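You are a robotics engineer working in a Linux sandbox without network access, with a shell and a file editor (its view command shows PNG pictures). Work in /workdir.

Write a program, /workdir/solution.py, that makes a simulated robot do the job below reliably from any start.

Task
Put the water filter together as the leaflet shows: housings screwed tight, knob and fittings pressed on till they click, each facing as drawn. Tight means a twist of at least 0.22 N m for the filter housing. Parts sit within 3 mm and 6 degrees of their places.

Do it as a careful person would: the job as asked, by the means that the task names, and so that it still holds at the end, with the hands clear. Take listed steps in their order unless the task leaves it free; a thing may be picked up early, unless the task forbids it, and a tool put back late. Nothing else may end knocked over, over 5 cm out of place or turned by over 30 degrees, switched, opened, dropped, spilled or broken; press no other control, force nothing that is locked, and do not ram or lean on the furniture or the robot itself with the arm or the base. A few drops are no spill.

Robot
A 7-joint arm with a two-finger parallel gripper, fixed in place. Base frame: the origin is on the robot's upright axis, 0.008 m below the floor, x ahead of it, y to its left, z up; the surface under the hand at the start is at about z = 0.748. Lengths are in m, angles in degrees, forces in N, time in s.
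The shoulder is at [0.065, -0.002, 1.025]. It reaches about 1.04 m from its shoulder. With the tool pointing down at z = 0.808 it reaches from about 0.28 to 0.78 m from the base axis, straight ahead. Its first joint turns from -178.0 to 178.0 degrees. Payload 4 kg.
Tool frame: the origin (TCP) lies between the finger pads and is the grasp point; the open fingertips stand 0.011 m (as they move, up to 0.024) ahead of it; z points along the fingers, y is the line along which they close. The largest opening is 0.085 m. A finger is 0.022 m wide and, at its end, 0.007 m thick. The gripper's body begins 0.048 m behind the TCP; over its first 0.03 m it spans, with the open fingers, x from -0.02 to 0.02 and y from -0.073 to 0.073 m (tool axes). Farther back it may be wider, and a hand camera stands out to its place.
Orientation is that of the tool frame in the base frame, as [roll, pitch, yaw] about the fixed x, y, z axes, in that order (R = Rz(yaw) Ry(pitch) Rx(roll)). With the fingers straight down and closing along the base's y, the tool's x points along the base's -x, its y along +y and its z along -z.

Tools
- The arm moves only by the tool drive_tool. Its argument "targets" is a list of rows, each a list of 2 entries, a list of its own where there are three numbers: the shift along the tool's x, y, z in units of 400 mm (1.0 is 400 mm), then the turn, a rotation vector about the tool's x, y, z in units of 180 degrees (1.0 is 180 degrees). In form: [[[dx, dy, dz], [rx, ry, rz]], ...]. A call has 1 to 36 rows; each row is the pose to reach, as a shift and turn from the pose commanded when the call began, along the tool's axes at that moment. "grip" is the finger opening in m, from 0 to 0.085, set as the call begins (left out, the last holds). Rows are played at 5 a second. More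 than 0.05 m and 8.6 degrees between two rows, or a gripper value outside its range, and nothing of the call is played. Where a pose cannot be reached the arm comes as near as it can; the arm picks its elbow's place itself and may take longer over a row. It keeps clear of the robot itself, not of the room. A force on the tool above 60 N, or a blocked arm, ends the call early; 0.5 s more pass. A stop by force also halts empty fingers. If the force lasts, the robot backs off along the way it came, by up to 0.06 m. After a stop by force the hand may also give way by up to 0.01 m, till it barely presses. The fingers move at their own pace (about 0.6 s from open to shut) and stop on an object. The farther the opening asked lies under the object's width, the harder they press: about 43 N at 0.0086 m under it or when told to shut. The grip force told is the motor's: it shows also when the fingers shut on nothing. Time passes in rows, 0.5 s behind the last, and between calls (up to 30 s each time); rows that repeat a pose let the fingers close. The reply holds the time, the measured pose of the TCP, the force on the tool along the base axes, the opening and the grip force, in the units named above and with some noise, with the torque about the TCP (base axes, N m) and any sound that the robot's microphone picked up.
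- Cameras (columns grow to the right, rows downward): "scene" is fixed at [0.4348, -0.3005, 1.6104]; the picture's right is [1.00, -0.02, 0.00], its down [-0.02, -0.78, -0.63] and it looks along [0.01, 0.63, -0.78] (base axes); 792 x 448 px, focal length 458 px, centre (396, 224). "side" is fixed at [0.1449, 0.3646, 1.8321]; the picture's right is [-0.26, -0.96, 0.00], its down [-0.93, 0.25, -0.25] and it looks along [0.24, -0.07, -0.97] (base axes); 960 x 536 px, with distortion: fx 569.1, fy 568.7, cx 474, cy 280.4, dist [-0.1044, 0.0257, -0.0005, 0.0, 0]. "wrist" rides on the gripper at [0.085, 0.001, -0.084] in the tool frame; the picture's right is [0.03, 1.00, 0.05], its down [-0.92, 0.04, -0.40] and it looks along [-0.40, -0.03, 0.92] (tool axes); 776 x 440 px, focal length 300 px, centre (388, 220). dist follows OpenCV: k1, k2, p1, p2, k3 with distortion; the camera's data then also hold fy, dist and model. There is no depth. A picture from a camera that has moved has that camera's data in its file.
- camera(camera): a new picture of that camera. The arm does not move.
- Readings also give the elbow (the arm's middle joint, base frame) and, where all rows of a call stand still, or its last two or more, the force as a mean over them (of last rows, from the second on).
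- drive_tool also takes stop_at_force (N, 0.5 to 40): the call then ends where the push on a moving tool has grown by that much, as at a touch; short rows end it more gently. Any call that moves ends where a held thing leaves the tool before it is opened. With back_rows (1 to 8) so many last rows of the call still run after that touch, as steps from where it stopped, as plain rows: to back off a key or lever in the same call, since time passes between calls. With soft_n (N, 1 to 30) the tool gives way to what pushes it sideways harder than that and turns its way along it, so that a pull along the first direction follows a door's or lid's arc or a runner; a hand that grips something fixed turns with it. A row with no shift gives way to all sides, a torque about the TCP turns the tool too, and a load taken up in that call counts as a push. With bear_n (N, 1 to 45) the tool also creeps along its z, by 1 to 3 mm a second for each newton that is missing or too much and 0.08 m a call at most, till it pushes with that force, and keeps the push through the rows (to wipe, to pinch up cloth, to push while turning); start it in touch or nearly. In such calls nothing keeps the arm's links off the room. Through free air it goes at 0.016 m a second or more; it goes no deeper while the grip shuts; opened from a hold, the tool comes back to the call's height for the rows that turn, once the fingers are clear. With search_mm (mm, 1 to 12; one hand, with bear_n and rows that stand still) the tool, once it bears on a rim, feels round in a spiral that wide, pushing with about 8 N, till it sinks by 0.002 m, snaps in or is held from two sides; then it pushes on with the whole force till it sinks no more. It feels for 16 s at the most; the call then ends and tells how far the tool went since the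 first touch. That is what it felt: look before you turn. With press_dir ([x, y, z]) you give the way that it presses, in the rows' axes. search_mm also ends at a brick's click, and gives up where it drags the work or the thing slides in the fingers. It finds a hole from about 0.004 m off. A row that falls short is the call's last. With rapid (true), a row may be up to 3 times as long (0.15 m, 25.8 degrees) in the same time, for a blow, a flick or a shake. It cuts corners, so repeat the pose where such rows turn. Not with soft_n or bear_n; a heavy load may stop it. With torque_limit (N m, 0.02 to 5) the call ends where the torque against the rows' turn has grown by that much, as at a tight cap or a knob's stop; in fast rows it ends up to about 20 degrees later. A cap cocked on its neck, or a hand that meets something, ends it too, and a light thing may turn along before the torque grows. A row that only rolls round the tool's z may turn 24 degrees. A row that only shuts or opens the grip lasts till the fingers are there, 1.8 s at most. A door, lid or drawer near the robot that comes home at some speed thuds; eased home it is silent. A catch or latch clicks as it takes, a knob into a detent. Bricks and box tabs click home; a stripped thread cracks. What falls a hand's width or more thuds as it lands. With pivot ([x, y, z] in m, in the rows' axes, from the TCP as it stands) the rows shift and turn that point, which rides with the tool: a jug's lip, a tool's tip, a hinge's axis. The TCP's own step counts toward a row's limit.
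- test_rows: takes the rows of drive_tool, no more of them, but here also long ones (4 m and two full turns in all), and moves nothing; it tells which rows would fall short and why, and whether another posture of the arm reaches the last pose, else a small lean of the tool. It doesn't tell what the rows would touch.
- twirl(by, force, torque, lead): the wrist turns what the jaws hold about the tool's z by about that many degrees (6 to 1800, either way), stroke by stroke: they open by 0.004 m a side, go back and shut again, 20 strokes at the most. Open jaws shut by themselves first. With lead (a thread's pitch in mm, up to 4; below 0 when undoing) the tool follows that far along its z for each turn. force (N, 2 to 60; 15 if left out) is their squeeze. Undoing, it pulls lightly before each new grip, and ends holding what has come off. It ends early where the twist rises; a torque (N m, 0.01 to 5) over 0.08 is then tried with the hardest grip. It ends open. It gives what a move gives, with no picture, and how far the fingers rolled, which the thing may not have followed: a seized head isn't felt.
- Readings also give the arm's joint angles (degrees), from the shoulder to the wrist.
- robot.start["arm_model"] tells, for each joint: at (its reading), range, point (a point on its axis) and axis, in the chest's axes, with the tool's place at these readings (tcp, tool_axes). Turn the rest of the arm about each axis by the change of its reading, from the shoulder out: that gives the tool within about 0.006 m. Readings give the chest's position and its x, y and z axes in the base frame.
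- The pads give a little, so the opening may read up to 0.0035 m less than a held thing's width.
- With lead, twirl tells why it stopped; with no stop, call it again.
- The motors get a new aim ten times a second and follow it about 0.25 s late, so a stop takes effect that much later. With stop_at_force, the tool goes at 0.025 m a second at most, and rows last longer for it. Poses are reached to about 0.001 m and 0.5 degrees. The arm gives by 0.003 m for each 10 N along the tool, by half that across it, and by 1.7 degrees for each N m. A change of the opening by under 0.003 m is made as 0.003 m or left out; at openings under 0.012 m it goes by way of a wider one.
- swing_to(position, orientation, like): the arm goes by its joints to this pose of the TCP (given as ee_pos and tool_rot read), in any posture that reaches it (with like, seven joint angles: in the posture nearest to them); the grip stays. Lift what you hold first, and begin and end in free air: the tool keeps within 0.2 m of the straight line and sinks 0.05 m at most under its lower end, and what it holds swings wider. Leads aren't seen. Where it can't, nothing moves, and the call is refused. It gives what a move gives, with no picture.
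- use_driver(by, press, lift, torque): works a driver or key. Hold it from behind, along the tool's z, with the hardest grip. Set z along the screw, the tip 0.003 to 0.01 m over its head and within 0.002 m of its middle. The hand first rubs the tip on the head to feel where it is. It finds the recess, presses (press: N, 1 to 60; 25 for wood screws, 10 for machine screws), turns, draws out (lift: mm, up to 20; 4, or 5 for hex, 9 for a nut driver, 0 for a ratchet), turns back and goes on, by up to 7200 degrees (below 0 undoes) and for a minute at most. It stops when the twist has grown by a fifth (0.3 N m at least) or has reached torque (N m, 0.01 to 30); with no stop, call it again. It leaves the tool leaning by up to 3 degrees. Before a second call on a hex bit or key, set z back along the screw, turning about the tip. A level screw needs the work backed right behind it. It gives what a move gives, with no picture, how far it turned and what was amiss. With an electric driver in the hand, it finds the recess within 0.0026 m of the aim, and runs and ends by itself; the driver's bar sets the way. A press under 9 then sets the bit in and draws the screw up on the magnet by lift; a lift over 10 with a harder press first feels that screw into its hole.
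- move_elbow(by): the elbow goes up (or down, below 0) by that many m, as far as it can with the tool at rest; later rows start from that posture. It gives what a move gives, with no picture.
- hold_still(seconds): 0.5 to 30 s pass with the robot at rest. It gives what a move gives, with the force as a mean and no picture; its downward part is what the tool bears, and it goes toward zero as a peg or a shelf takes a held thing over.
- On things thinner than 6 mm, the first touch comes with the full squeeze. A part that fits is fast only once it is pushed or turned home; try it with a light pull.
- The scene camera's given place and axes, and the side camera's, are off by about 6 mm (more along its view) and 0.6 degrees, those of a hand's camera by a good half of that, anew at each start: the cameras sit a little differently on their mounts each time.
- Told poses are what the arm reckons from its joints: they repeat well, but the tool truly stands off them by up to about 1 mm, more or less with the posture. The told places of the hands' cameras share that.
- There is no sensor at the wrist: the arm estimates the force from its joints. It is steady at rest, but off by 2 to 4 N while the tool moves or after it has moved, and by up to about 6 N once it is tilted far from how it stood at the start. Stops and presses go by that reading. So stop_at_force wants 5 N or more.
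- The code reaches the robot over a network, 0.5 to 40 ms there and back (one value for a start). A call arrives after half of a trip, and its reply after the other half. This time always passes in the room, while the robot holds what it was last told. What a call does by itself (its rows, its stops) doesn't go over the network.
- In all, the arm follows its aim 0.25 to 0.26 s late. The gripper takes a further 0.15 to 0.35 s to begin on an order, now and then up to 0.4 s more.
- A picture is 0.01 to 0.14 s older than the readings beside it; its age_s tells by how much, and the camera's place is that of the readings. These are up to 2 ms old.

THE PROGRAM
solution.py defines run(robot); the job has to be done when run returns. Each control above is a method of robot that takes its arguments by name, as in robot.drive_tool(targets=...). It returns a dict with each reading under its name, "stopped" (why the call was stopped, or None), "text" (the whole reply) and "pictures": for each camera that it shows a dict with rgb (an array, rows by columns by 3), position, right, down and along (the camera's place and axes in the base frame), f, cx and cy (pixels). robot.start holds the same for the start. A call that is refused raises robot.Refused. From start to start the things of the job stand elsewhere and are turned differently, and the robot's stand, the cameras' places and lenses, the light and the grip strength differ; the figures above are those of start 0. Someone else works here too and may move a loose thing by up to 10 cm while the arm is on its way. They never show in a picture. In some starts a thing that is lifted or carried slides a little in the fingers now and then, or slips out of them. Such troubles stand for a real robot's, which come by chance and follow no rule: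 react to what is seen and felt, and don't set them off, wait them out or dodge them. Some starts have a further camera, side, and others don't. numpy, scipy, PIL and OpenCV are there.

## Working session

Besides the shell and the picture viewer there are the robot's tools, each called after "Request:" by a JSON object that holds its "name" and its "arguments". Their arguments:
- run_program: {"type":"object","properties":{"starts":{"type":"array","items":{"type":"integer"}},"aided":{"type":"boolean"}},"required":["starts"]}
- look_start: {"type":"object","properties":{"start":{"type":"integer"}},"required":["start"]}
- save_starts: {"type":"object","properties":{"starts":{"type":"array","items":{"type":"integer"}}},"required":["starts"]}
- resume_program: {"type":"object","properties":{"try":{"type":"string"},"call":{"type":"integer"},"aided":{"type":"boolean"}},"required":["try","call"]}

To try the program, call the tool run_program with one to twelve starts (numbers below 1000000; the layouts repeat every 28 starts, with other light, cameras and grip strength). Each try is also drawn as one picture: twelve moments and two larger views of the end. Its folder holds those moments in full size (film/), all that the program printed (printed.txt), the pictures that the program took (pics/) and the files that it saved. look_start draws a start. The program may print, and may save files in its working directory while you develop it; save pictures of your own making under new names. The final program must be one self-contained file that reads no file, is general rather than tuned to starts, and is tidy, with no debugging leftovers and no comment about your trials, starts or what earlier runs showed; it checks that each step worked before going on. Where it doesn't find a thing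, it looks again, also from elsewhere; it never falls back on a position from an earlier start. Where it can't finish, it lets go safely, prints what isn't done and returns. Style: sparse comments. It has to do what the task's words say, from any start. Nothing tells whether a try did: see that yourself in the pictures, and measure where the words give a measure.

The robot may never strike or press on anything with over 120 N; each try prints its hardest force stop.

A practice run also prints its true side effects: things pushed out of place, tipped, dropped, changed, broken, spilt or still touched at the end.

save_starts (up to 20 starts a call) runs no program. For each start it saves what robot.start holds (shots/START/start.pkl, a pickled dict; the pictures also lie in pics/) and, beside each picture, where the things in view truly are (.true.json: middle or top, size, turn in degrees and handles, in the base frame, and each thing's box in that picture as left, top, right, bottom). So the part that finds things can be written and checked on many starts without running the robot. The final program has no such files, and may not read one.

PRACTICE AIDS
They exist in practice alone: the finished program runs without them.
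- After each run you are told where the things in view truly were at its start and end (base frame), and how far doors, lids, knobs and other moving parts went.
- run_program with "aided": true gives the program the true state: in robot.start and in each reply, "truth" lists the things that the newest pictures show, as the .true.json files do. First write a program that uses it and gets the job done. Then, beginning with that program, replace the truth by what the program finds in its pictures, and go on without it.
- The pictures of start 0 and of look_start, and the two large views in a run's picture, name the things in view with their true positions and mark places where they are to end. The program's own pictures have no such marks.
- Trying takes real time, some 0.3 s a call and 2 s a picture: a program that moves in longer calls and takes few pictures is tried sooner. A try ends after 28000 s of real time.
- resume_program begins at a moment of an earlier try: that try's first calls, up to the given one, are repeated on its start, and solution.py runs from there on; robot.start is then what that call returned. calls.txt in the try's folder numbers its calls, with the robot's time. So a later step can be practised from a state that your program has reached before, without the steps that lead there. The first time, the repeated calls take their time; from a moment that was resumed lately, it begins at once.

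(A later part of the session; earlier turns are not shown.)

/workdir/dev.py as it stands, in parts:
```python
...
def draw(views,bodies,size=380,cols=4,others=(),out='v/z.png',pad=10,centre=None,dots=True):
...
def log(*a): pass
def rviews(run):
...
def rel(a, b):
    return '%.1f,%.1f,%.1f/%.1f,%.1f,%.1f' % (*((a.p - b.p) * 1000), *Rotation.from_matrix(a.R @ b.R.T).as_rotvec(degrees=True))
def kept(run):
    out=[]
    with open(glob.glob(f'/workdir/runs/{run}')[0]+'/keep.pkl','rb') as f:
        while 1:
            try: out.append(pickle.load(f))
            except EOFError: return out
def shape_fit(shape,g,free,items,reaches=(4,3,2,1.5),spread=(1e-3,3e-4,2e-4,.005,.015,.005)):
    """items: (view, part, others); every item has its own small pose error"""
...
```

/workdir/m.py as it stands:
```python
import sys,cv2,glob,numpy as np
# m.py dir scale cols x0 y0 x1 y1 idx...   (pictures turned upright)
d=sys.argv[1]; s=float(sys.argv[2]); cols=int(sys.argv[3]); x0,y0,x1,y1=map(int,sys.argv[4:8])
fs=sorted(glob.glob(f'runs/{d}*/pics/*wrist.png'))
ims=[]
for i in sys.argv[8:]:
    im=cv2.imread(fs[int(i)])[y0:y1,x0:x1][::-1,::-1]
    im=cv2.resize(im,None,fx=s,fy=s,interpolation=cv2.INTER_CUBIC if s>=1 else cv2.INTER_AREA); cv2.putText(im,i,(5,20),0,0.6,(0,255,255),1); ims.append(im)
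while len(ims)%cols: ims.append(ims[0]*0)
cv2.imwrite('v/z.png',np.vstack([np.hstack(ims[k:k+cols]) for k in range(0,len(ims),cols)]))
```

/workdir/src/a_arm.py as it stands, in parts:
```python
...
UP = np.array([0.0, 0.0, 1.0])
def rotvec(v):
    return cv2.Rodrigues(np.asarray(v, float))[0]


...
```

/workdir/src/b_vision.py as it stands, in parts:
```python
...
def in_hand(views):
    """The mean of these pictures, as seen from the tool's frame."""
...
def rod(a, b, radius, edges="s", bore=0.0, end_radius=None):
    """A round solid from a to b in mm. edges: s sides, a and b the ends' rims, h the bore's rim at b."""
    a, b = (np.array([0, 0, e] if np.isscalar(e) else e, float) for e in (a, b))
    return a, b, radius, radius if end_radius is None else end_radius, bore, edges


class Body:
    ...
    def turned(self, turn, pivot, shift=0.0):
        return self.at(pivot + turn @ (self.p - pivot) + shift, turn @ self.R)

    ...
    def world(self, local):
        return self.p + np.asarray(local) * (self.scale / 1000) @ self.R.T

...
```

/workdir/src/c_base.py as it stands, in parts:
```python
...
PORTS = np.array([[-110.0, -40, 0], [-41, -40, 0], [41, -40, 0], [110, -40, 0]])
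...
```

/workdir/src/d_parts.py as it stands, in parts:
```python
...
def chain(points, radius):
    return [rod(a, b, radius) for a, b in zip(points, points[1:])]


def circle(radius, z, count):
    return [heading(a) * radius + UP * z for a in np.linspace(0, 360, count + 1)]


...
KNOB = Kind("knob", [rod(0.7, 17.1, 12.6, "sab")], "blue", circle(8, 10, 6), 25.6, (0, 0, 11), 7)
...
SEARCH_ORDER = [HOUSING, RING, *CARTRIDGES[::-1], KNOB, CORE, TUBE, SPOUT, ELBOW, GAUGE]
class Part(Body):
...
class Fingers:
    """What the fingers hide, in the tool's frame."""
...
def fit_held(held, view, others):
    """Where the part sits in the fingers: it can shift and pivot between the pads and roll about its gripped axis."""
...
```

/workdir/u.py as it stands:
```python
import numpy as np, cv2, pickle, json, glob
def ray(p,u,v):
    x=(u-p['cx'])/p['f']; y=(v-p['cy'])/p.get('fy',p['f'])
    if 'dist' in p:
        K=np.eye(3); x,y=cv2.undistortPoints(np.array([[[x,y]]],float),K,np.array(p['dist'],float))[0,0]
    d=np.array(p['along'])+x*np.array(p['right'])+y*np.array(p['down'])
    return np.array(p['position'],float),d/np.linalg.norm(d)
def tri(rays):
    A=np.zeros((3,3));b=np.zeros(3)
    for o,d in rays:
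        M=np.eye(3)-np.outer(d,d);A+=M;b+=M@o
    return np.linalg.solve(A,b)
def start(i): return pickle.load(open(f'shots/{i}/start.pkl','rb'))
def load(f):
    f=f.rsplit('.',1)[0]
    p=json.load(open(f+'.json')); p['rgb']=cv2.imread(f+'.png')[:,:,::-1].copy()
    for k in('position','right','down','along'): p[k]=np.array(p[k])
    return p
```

```bash
cd /workdir; python rep.py 017; awk '/^sealing ring/{n++} n==3' runs/017_start2/log.txt | head -24 | cut -c1-150; grep -A3 "  pressure gauge" runs/017_start3/log.txt | head -2;  awk '/^pressure gauge/{n++} n==1' runs/017_start3/log.txt | head -22 | cut -c1-150
```

```text
## 017_start0 base [0.4431 0.3344 0.7489] -87.02 0.9974 0.88 [ The water filter is put together.
rin@89 [35 0.2,-1.1,-3.6/0.0,0.0,-0.0 1.0]; tub@125 d2; whi@191 d6 [61 -0.7,-0.4,2.3/-0.4,-0.7,0.0 0.94]; bla@224 d12; ora@272 d4; hou@302 1002° 0.48 {z32.2}; hou@373 970° 0.78 {z32.2}; hou@473 973° 0.51 {z32.2}; cor@565 {z29.2}; kno@585 d13 F27,30c; elb@660 F23c {y-0.2 z29.2}; gau@688 F20c {y-0.2 z29.2}; spo@720 F10c [118 0.2,0.1,1.4/0.1,0.7,-2.6 0.82]
## 017_start2 base [0.3935 0.4179 0.7345] -30.64 1.0166 0.89 [ t go on | orange cartridge: it doesn't go on | orange cartridge: it doesn't go on | Stopped: a orange cartridge couldn't be put on. Not done: orange cartridge, filter housing, filter housing, filter housing, valve core, knob, hose elbow, pressure gauge, spout.
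rin@36 push1 [23 -0.6,-1.1,-3.3/0.0,-0.1,-0.0 0.8] [24 -0.3,-0.2,2.4/-0.1,-0.2,0.0 0.51]; rin@87 push1 [36 -0.8,-0.9,-3.7/0.1,0.0,-0.0 0.92]; rin@138 push1 [49 -0.1,-0.0,0.6/-0.0,-0.0,0.0 0.03] [50 -0.0,0.1,-0.3/-0.0,0.0,-0.0 0.07] {t23 z23.1} DOUBT; tub@232 d4; whi@262 d13; ora@334 d155 !it doesn't go on 464 !it doesn't go on 541 !it doesn't go on 615 !it doesn't go on 690 !it doesn't go on 764
## 017_start3 base [0.4221 0.4352 0.7498] -27.45 0.9941 0.88 [ The water filter is put together.
rin@36 push1 [23 -1.1,-0.4,-2.8/-0.1,-0.0,0.0 0.9]; rin@85 [34 -0.5,0.6,-2.4/-0.0,0.1,0.0 0.92]; rin@109 [41 0.3,0.3,-4.8/0.1,0.2,0.0 0.78]; whi@212 d7; bla@248 d16; ora@304 d2; hou@330 1086° 0.69 {z31.4}; hou@390 1082° 0.85 {z31.4}; hou@448 1076° 0.98 {z31.4}; cor@509 {z28.4}; kno@530 d15 F31,39c look0.57; elb@612 F31c {y0.1 z28.4}; gau@640 d6 F32,50c {y-177.9 z28.4}; spo@706 d3 F23c
## 017_start5 base [0.3058 0.5026 0.7356] -55.43 1.0494 0.88 [ The water filter is put together.
rin@61 push1; rin@98 [37 -1.3,0.1,-3.1/0.1,0.1,0.0 1.0]; whi@199 d5; bla@231 d6 [68 -0.3,-0.4,2.6/0.1,-1.0,-0.0 0.83]; ora@264 [73 0.4,-0.4,2.4/-0.1,-0.4,0.0 0.88]; hou@286 1263° 0.86 {z32.8}; hou@367 1261° 0.76 {z32.8}; hou@436 1265° 0.59 {z32.8}; cor@513 {z29.9}; kno@534 d14 F28c; elb@594 F34c {y-0.4 z29.9}; gau@625 F27c {y-0.3 z29.9}; spo@655 F19c
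sealing ring 210.1 call 138
   plan 7.42 (20, 0, -16, -16) (181,798,756.6 y143 t0.2)
   look 41 0.3,0.5,-0.1/-0.3,0.2,0.0 1.0
   look 42 -0.8,-0.5,0.4/0.3,-0.3,-0.0 0.98
   grip e -0.3 0.2 0.5 F -3.3 0.1 2.4 w 4.0 42.9
     held -0.8,0.4,-1.2/-2.8,0.1,-0.7 0.15 -3.8,1.9,-7.7/-17.5,-1.0,-4.9 0.43
   base 43 [ 0.3 -0.7] -0.1 0.97 [  33.8 -123.9]
     held -1.2,0.3,-1.3/-2.9,-0.4,-0.8 0.17 -3.9,1.9,-7.4/-16.2,-3.1,-4.9 0.43
   base 44 [0.5 0.1] 0.0 0.59 [  31.9 -123.6]
   down [0. 0.] 41.4 e 0.0 0.0 0.0 F -1.4 0.5 3.1 w 4.0 42.4 stopped in row 3: touch
     redness 0.21 0.49
   ring 45 0.0,0.0,12.0/0.0,0.0,0.0
   truth [77.7 34.2] yaw 151.7 tilt 23 [24.1 56.5]
   ring push 20.4 e 0.5 0.4 7.4 F -2.2 -2.9 11.6 w 40.0 1.0
   ring push 8.3 e -2.8 1.4 3.3 F -7.3 -0.1 5.1 w 50.4 7.8
     redness 0.21 0.29
   ring 47 -0.2,0.8,10.4/20.3,5.4,-0.0
   truth [73.  38.3] yaw 174.7 tilt 23 [23.1 57.5]
   base 49 [-0.6 -1.1] -0.2 0.74 [-23.1 -22.7]
   check 49 -0.1,-0.0,0.6/-0.0,-0.0,0.0 0.03
   truth [72.9 39.4] yaw 174.9 tilt 23 [23.1 57.5]
   base 50 [ 0.1 -0.3] -0.2 0.94 [-14.9 128.7]
   check 50 -0.0,0.1,-0.3/-0.0,0.0,-0.0 0.07
   truth [72.7 39.6] yaw 175.1 tilt 23 [23.1 57.5]
  pressure gauge [0.45, 0.11, 0.1]
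     (587,281,764.8 y-88 t0.0) 0.75
pressure gauge 995.1 call 640
   plan 1.19 (0, -90, 8, -6) (587,281,764.8 y-88 t0.0)
   look 112 -1.7,0.4,0.2/0.1,1.2,0.5 0.79
   look 113 -0.2,-0.7,-0.2/-0.6,0.1,-0.4 0.75
   grip e -1.0 -0.8 1.1 F -2.9 1.1 4.7 w 38.9 42.6
     held -0.2,0.7,-0.2/-0.6,-0.5,0.2 0.49 -0.2,0.7,-0.4/-0.5,-0.7,0.2 0.5
   base 114 [0.4 0.3] -0.0 0.95 [  12.5 -159.7]
     held -0.3,-0.2,-0.2/0.4,-0.3,0.1 0.58 -0.2,-0.2,-0.6/0.4,-0.6,0.0 0.57
   base 115 [ 0.1 -0.2] -0.0 0.85 [  10.5 -154.4]
   down [0. 0.] 43.3 e 0.0 0.0 0.0 F -2.9 0.0 2.0 w 38.9 42.8 stopped in row 4: touch
     held 0.3,0.2,-0.3/0.0,0.3,0.1 0.55 0.4,0.2,-0.5/0.0,0.1,0.1 0.52
   base 116 [0.2 0.2] -0.0 0.91 [  10.6 -154.2]
   down [0.7 0. ] 44.1 e 0.0 0.0 0.0 F -1.4 0.1 2.5 w 38.9 42.1 stopped in row 3: touch
   down [0.4 0.6] 45.6 e 0.0 0.0 0.0 F -1.9 0.4 1.8 w 38.9 43.0 stopped in row 2: touch
   down [-0.3  0.6] 43.4 e 0.0 0.0 0.0 F -1.5 0.1 1.7 w 38.4 42.9 stopped in row 3: touch
   down [-0.7  0. ] 43.1 e 0.0 0.0 0.0 F -1.4 -1.1 2.4 w 38.4 42.3 stopped in row 3: touch
   down [-0.4 -0.6] 34.5 e 0.0 0.0 0.0 F -1.8 -0.7 1.2 w 38.4 42.9 stopped in row 4: touch
   push 4.7 e 0.6 1.7 17.8 F -7.9 -6.7 32.1 w 38.4 42.7
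   on top e 0.0 0.0 0.0 F -1.5 -1.1 2.4 w 0.0 33.4 stopped in row 5: touch
   push 1.6 e 0.3 0.5 28.4 F -10.2 -13.1 50.9 w 0.0 32.6 heard: snap
   base 117 [-0.2 -0.2] -0.0 0.94 [   3.7 -163.7]
   check 117 -0.3,-0.5,0.7/-0.5,0.4,1.7 0.77
```

```bash
cd /workdir && sec(){ awk -v k="call $2\$" '/^[a-z].* call /{p=($0~k)} p' runs/$1/log.txt | sed 's/ stopped in row.*touch/ t/; s/ e 0.0 0.0 0.0//; s/ w [0-9. ]*//' | cut -c1-120; }; sec 017_start2 232 | tail -9; sec 017_start2 334 | grep -v "held\|base" | sed -n 6,14p;  sec 017_start0 585 | sed -n 6,40p | grep -v base; for s in 0 3 5; do grep "down\|^[a-z].*call" runs/017_start$s/log.txt | awk '/call/{printf "\n%s:",$1} /down/{sub(/.*\] /,""); printf " %d",$1}' | grep "whi\|bla\|ora\|kno"; done; python m.py 017_start2 2 4 270 130 520 350 42 44 49 66; cp v/z.png v/z1.png; python m.py 017_start0 2 4 270 130 520 350 100 101 102 103; python -c "
import cv2,numpy as np; cv2.imwrite('v/z.png',np.vstack([cv2.imread('v/z1.png'),cv2.imread('v/z.png')]))"
```

```text
   down [0. 0.] 40.1 F -1.2 -0.7 1.3t
     held -0.9,0.3,-0.0/-0.1,-0.2,0.0 0.84 -0.9,0.3,-0.0/-0.1,-0.1,0.0 0.84
   base 68 [-0.2  0.2] -0.0 0.85 [  38.1 -114.3]
   down [0.7 0. ] 41.2 F -2.4 0.0 0.5t
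   down [0.4 0.6] 40.4 F -2.4 1.3 -0.6t
   down [-0.3  0.6] 27.3 e 0.6 0.2 0.6 F -2.3 -0.2 3.2
   base 69 [ 0.2 -0.1] -0.0 0.86 [  38.9 -118. ]
   check 69 -0.4,0.1,-0.2/0.3,0.1,0.0 0.63
   truth [82.1 29.4] yaw 8.0 tilt 0 [ 28.  142.1]
   look 98 -0.1,0.4,0.4/-0.0,-0.1,0.0 0.94
   look 99 0.1,0.2,0.8/0.0,-0.1,0.0 0.97
   grip e 0.4 -0.1 0.5 F -2.4 -0.9 0.1
   down [0. 0.] 47.1 F -2.2 1.1 -0.9t
   down [0.7 0. ] 133.9 F -1.6 0.2 1.2t
   down [0.4 0.6] 133.8 F -2.7 -2.4 0.3t
   down [-0.3  0.6] 133.9 F -1.7 -0.3 0.7t
   down [-0.7  0. ] 46.9 F -2.6 -1.4 0.6t
   down [-0.4 -0.6] 46.9 F -2.2 1.0 0.9t
     held 0.1,0.0,0.1/0.0,-0.4,0.0 0.93 -0.7,-0.0,1.3/0.1,-0.2,0.0 0.94
     held -0.2,-0.1,-0.1/0.0,-0.1,0.0 0.93 -0.4,-0.1,0.2/0.0,0.0,0.0 0.96
   down [0. 0.] 69.9 F -0.5 -0.8 -1.6t
     held 0.9,0.2,0.1/-0.0,0.5,-0.0 0.88 0.1,0.2,1.3/-0.0,0.9,-0.0 0.94
   down [0.7 0. ] 70.1 F 0.6 -1.3 -0.7t
   down [0.4 0.6] 70.0 F 0.9 -1.3 -1.5t
   down [-0.3  0.6] 69.4 F -0.3 -1.3 -1.5t
   down [-0.7  0. ] 68.2 F -0.6 -0.1 -0.2t
   down [-0.4 -0.6] 68.5 F 0.4 0.0 -1.6t
   down [ 0.4 -0.6] 69.7 F 1.1 0.0 -2.7t
     held -0.2,0.0,-0.2/-0.0,1.9,0.0 0.92 -0.4,0.0,0.3/-0.0,2.4,0.0 0.93
   down [1.4 0. ] 70.1 F -0.6 -0.8 -1.4t
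   down [1.1 0.8] 69.9 F 1.3 -0.1 -1.9t
   down [0.4 1.3] 69.7 F 1.4 -1.8 -0.9t
   down [-0.4  1.3] 69.5 F 0.7 -1.6 -0.5t
   down [-1.1  0.8] 67.8 F 0.1 -0.9 -0.4t
   down [-1.4  0. ] 58.5 F 1.8 -0.8 0.2t
   push 5.7 e 1.1 0.3 14.3 F -3.1 -5.8 27.8
   on top F -0.6 -1.3 0.2t
   push 1.9 e 0.6 0.0 15.6 F -6.2 -5.5 30.3heard: snap
   check 101 -1.0,0.0,1.1/0.1,-0.4,-0.0 0.93
white: 134 134 134 46 46 27
black: 134 135 135 135 134 134 135 47 47 47 47 28
orange: 46 134 46 27
knob: 69 70 70 69 68 68 69 70 69 69 69 67 58
white: 135 135 135 135 135 47 29
black: 47 135 135 134 135 135 134 134 134 134 135 135 134 135 46 28
orange: 135 28
knob: 69 68 69 68 68 67 67 68 69 68 68 68 68 67 57
white: 134 134 134 133 28
black: 134 134 134 46 46 28
orange: 28
knob: 68 68 68 67 68 67 68 69 69 69 69 68 68 57
```

View /workdir/v/z.png

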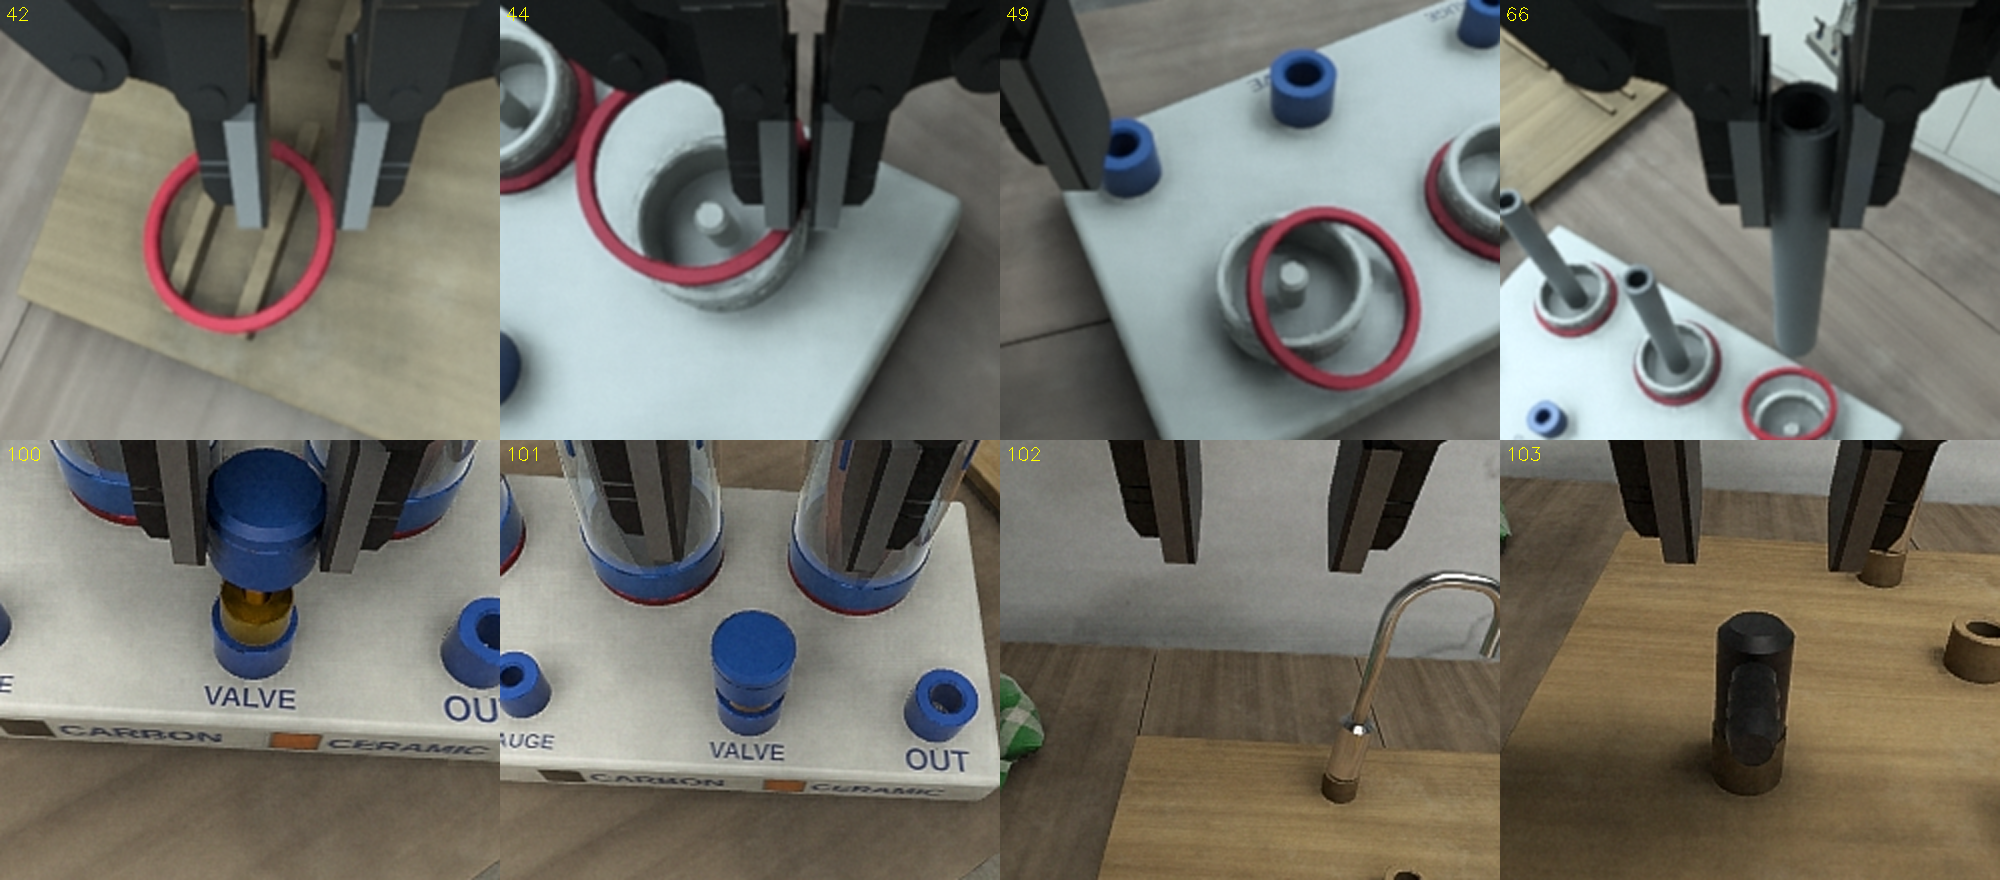

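```bash
cd /workdir && cat > t19.py <<'E'
from dev import *
RUN={r:rviews(r) for r in ('017_start0','017_start2','017_start3','017_start5')}
def sec(run,name):
    out=[];on=False
    for l in open(f'runs/{run}/log.txt'):
        if ' call ' in l and l[0]!=' ': on=l.startswith(name); out+=[[l]] if on else []
        elif on: out[-1].append(l.split())
    return out
def tags(s,k): return [int(l[1]) for l in s[1:] if l[0]==k]
K={k.name:k for k in SEARCH_ORDER}
def got(run,tag,n):
    return [Part(K[x[2]],x[3],x[4],RUN[run][1].scale) for x in kept(run) if x[0]==tag and x[1]==n][0]
def hand(v):
    iv=in_hand([v]); iv.tag=v.tag; return iv
vs=[];bs=[]
if __name__=='__main__':
  items=[]
  for run in ('017_start0','017_start3','017_start5'):
    V,B,m=RUN[run]; s=sec(run,'knob')[0]; lk=tags(s,'look'); bt=tags(s,'base')
    items+=[(hand(V[bt[1]]),got(run,'held',lk[-1]),[Fingers(V[bt[1]].hand[2])]),(V[lk[-1]],got(run,'part',lk[-1]),[])]
    g=tags(sec(run,'pressure')[0],'base')[1]
    seat=Part(KNOB,B.world(PORTS[2]+UP*56.5),B.R,B.scale)
    items+=[(V[bt[-1]],seat,[]),(V[g],seat,[])]
  g=dict(f=0,h=16,t=19,r=12.6,rt=11)
  for it in items: it[1].kind
  Bs=shape_fit(lambda g:[rod(g['f'],g['h'],g['r'],'sa'),rod(g['h'],g['t'],g['r'],'b',end_radius=g['rt'])],g,dict(f=1,h=2,t=2,r=.4,rt=1),items,spread=(7e-4,7e-4,3e-4,.01,.01,.01))
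  for i in (0,1,3,4,8,11): vs.append(items[i][0]); bs.append([Bs[i]])
  items=[]
  for run in RUN:
    V,B,m=RUN[run]
    for s in sec(run,'sealing'):
        k=tags(s,'base')[1]; h=got(run,'held',tags(s,'look')[-1]); h2=h.turned(rotvec(np.radians([-8,0,0])),h.grip_point); f,q=fit_held(h2,V[k],[]); f,q=fit_held(f,V[k],[])
        print(run,k,s[1][2:6],[l for l in s if l[0]=='grip'][0][-2],rel(f,h),round(q,2),'push' if any(l[:2]==['ring','push'] for l in s[1:]) else ''); items.append((hand(V[k]),f,[Fingers(V[k].hand[2])]))
  g=dict(R=25.25,r=2.35)
  Bs=shape_fit(lambda g:chain(circle(g['R'],2.4,24),g['r']),g,dict(R=.01,r=.5),items,spread=(1e-3,1e-3,1e-3,.05,.05,.01))
  for i in (0,3,4,5,6,10): vs.append(items[i][0]); bs.append([Bs[i]])
  draw(vs,bs,330,cols=6)
E
python t19.py
```

```text
{'f': -0.0, 'h': 16.03, 't': 18.48, 'r': 12.83, 'rt': 11.16} [0.89, 0.91, 0.67, 0.9, 0.85, 0.9, 0.71, 0.82, 0.9, 0.9, 0.77, 0.85]
[[-0.8, 0.1, -0.1], [-0.4, 0.0, -0.1], [0.3, 0.2, 0.0], [0.3, -0.1, 0.0], [-0.7, 0.1, -0.1], [-0.6, -0.0, 0.2], [-0.6, 0.1, 0.1], [-1.0, -0.3, 0.1], [-1.0, 0.0, 0.1], [-0.2, 0.2, 0.1], [-0.3, 0.1, 0.2], [-0.6, -0.1, 0.2]]
017_start0 18 ['(180,', '0,', '0,', '0)'] 5.9 -1.9,-0.2,4.0/-5.7,0.5,0.0 0.71 
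017_start0 25 ['(0,', '0,', '0,', '0)'] 5.9 -1.0,-0.3,3.5/-4.3,0.1,0.0 0.63 
017_start0 32 ['(10,', '0,', '-24,', '0)'] 4.1 -10.0,0.2,-1.2/-0.8,-0.5,3.2 0.55 
017_start2 18 ['(0,', '0,', '0,', '-10)'] 6.4 -1.3,0.6,1.6/-8.0,-0.5,-0.0 0.59 push
017_start2 31 ['(0,', '0,', '0,', '-10)'] 6.4 1.1,0.0,-2.9/-8.0,0.3,0.0 0.56 push
017_start2 44 ['(20,', '0,', '-16,', '-16)'] 4.0 0.2,0.7,-4.0/-9.6,-0.5,-0.5 0.2 push
017_start3 18 ['(340,', '0,', '0,', '-16)'] 6.7 0.4,0.6,-3.8/-9.5,-0.7,-0.1 0.57 push
017_start3 31 ['(0,', '0,', '0,', '0)'] 6.5 1.5,-0.3,-4.8/-11.5,-0.9,-0.1 0.5 
017_start3 38 ['(20,', '0,', '-8,', '-16)'] 4.1 -5.7,1.1,-3.6/-8.1,-8.3,-0.6 0.52 
017_start5 18 ['(0,', '0,', '0,', '-10)'] 6.4 -0.2,-0.4,-3.3/-8.7,1.2,0.1 0.73 
017_start5 25 ['(340,', '0,', '0,', '-16)'] 6.4 -1.5,1.3,-6.0/-18.5,1.7,0.3 0.72 push
017_start5 34 ['(20,', '0,', '-24,', '-16)'] 4.0 -8.2,1.4,-6.6/-13.4,-1.1,-2.4 0.45 
{'R': 25.25, 'r': 2.14} [0.63, 0.6, 0.93, 0.68, 0.66, 0.25, 0.56, 0.63, 0.73, 0.65, 0.62, 0.84]
[[0.9, -1.3, 0.7], [0.7, -1.4, -0.0], [-0.1, 0.6, -2.7], [-0.0, -0.3, -0.7], [-0.8, 0.8, -2.3], [0.0, 0.1, 2.4], [-0.0, -0.4, -2.8], [-0.7, -0.9, -3.7], [-0.4, 0.3, -0.9], [0.2, -0.6, 0.8], [0.3, -0.4, 0.2], [-0.3, 1.0, -5.5]]
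```

View /workdir/v/z.png

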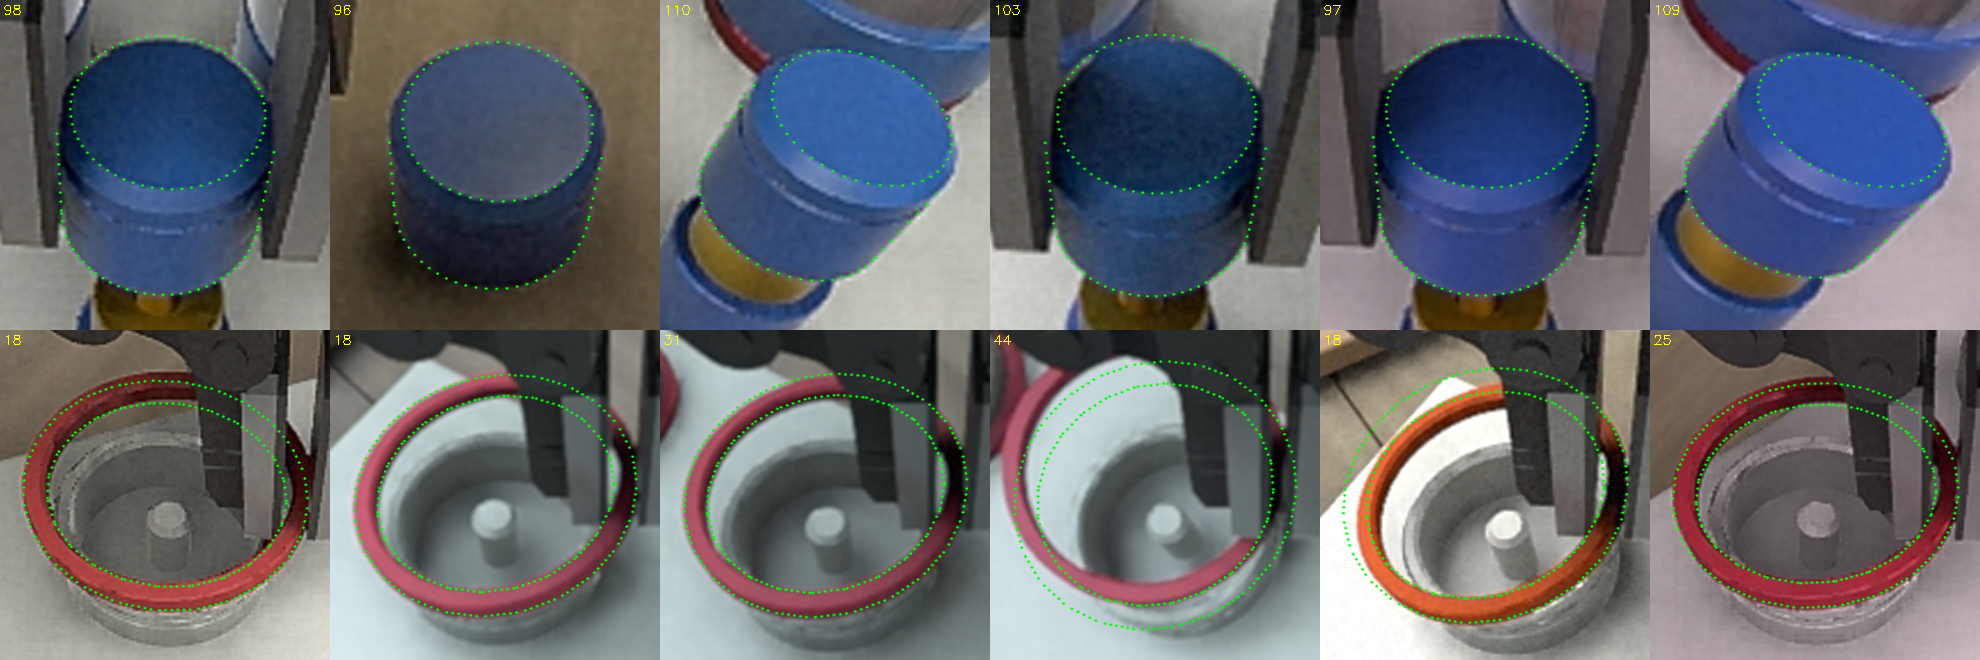

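```bash
cd /workdir && cat > t20.py <<'E'
from t19 import *
for run in ('017_start3','017_start5'):
    V,B,m=RUN[run]; s=sec(run,'pressure')[0]; lk=tags(s,'look'); p=got(run,'part',lk[-1])
    for k in [11,12,13,14]+lk+tags(s,'base')[:0]: vs.append(V[k]); bs.append([p])
draw(vs,bs,240,cols=6,dots=False)
E
python t20.py
```

```text
(no output)
```

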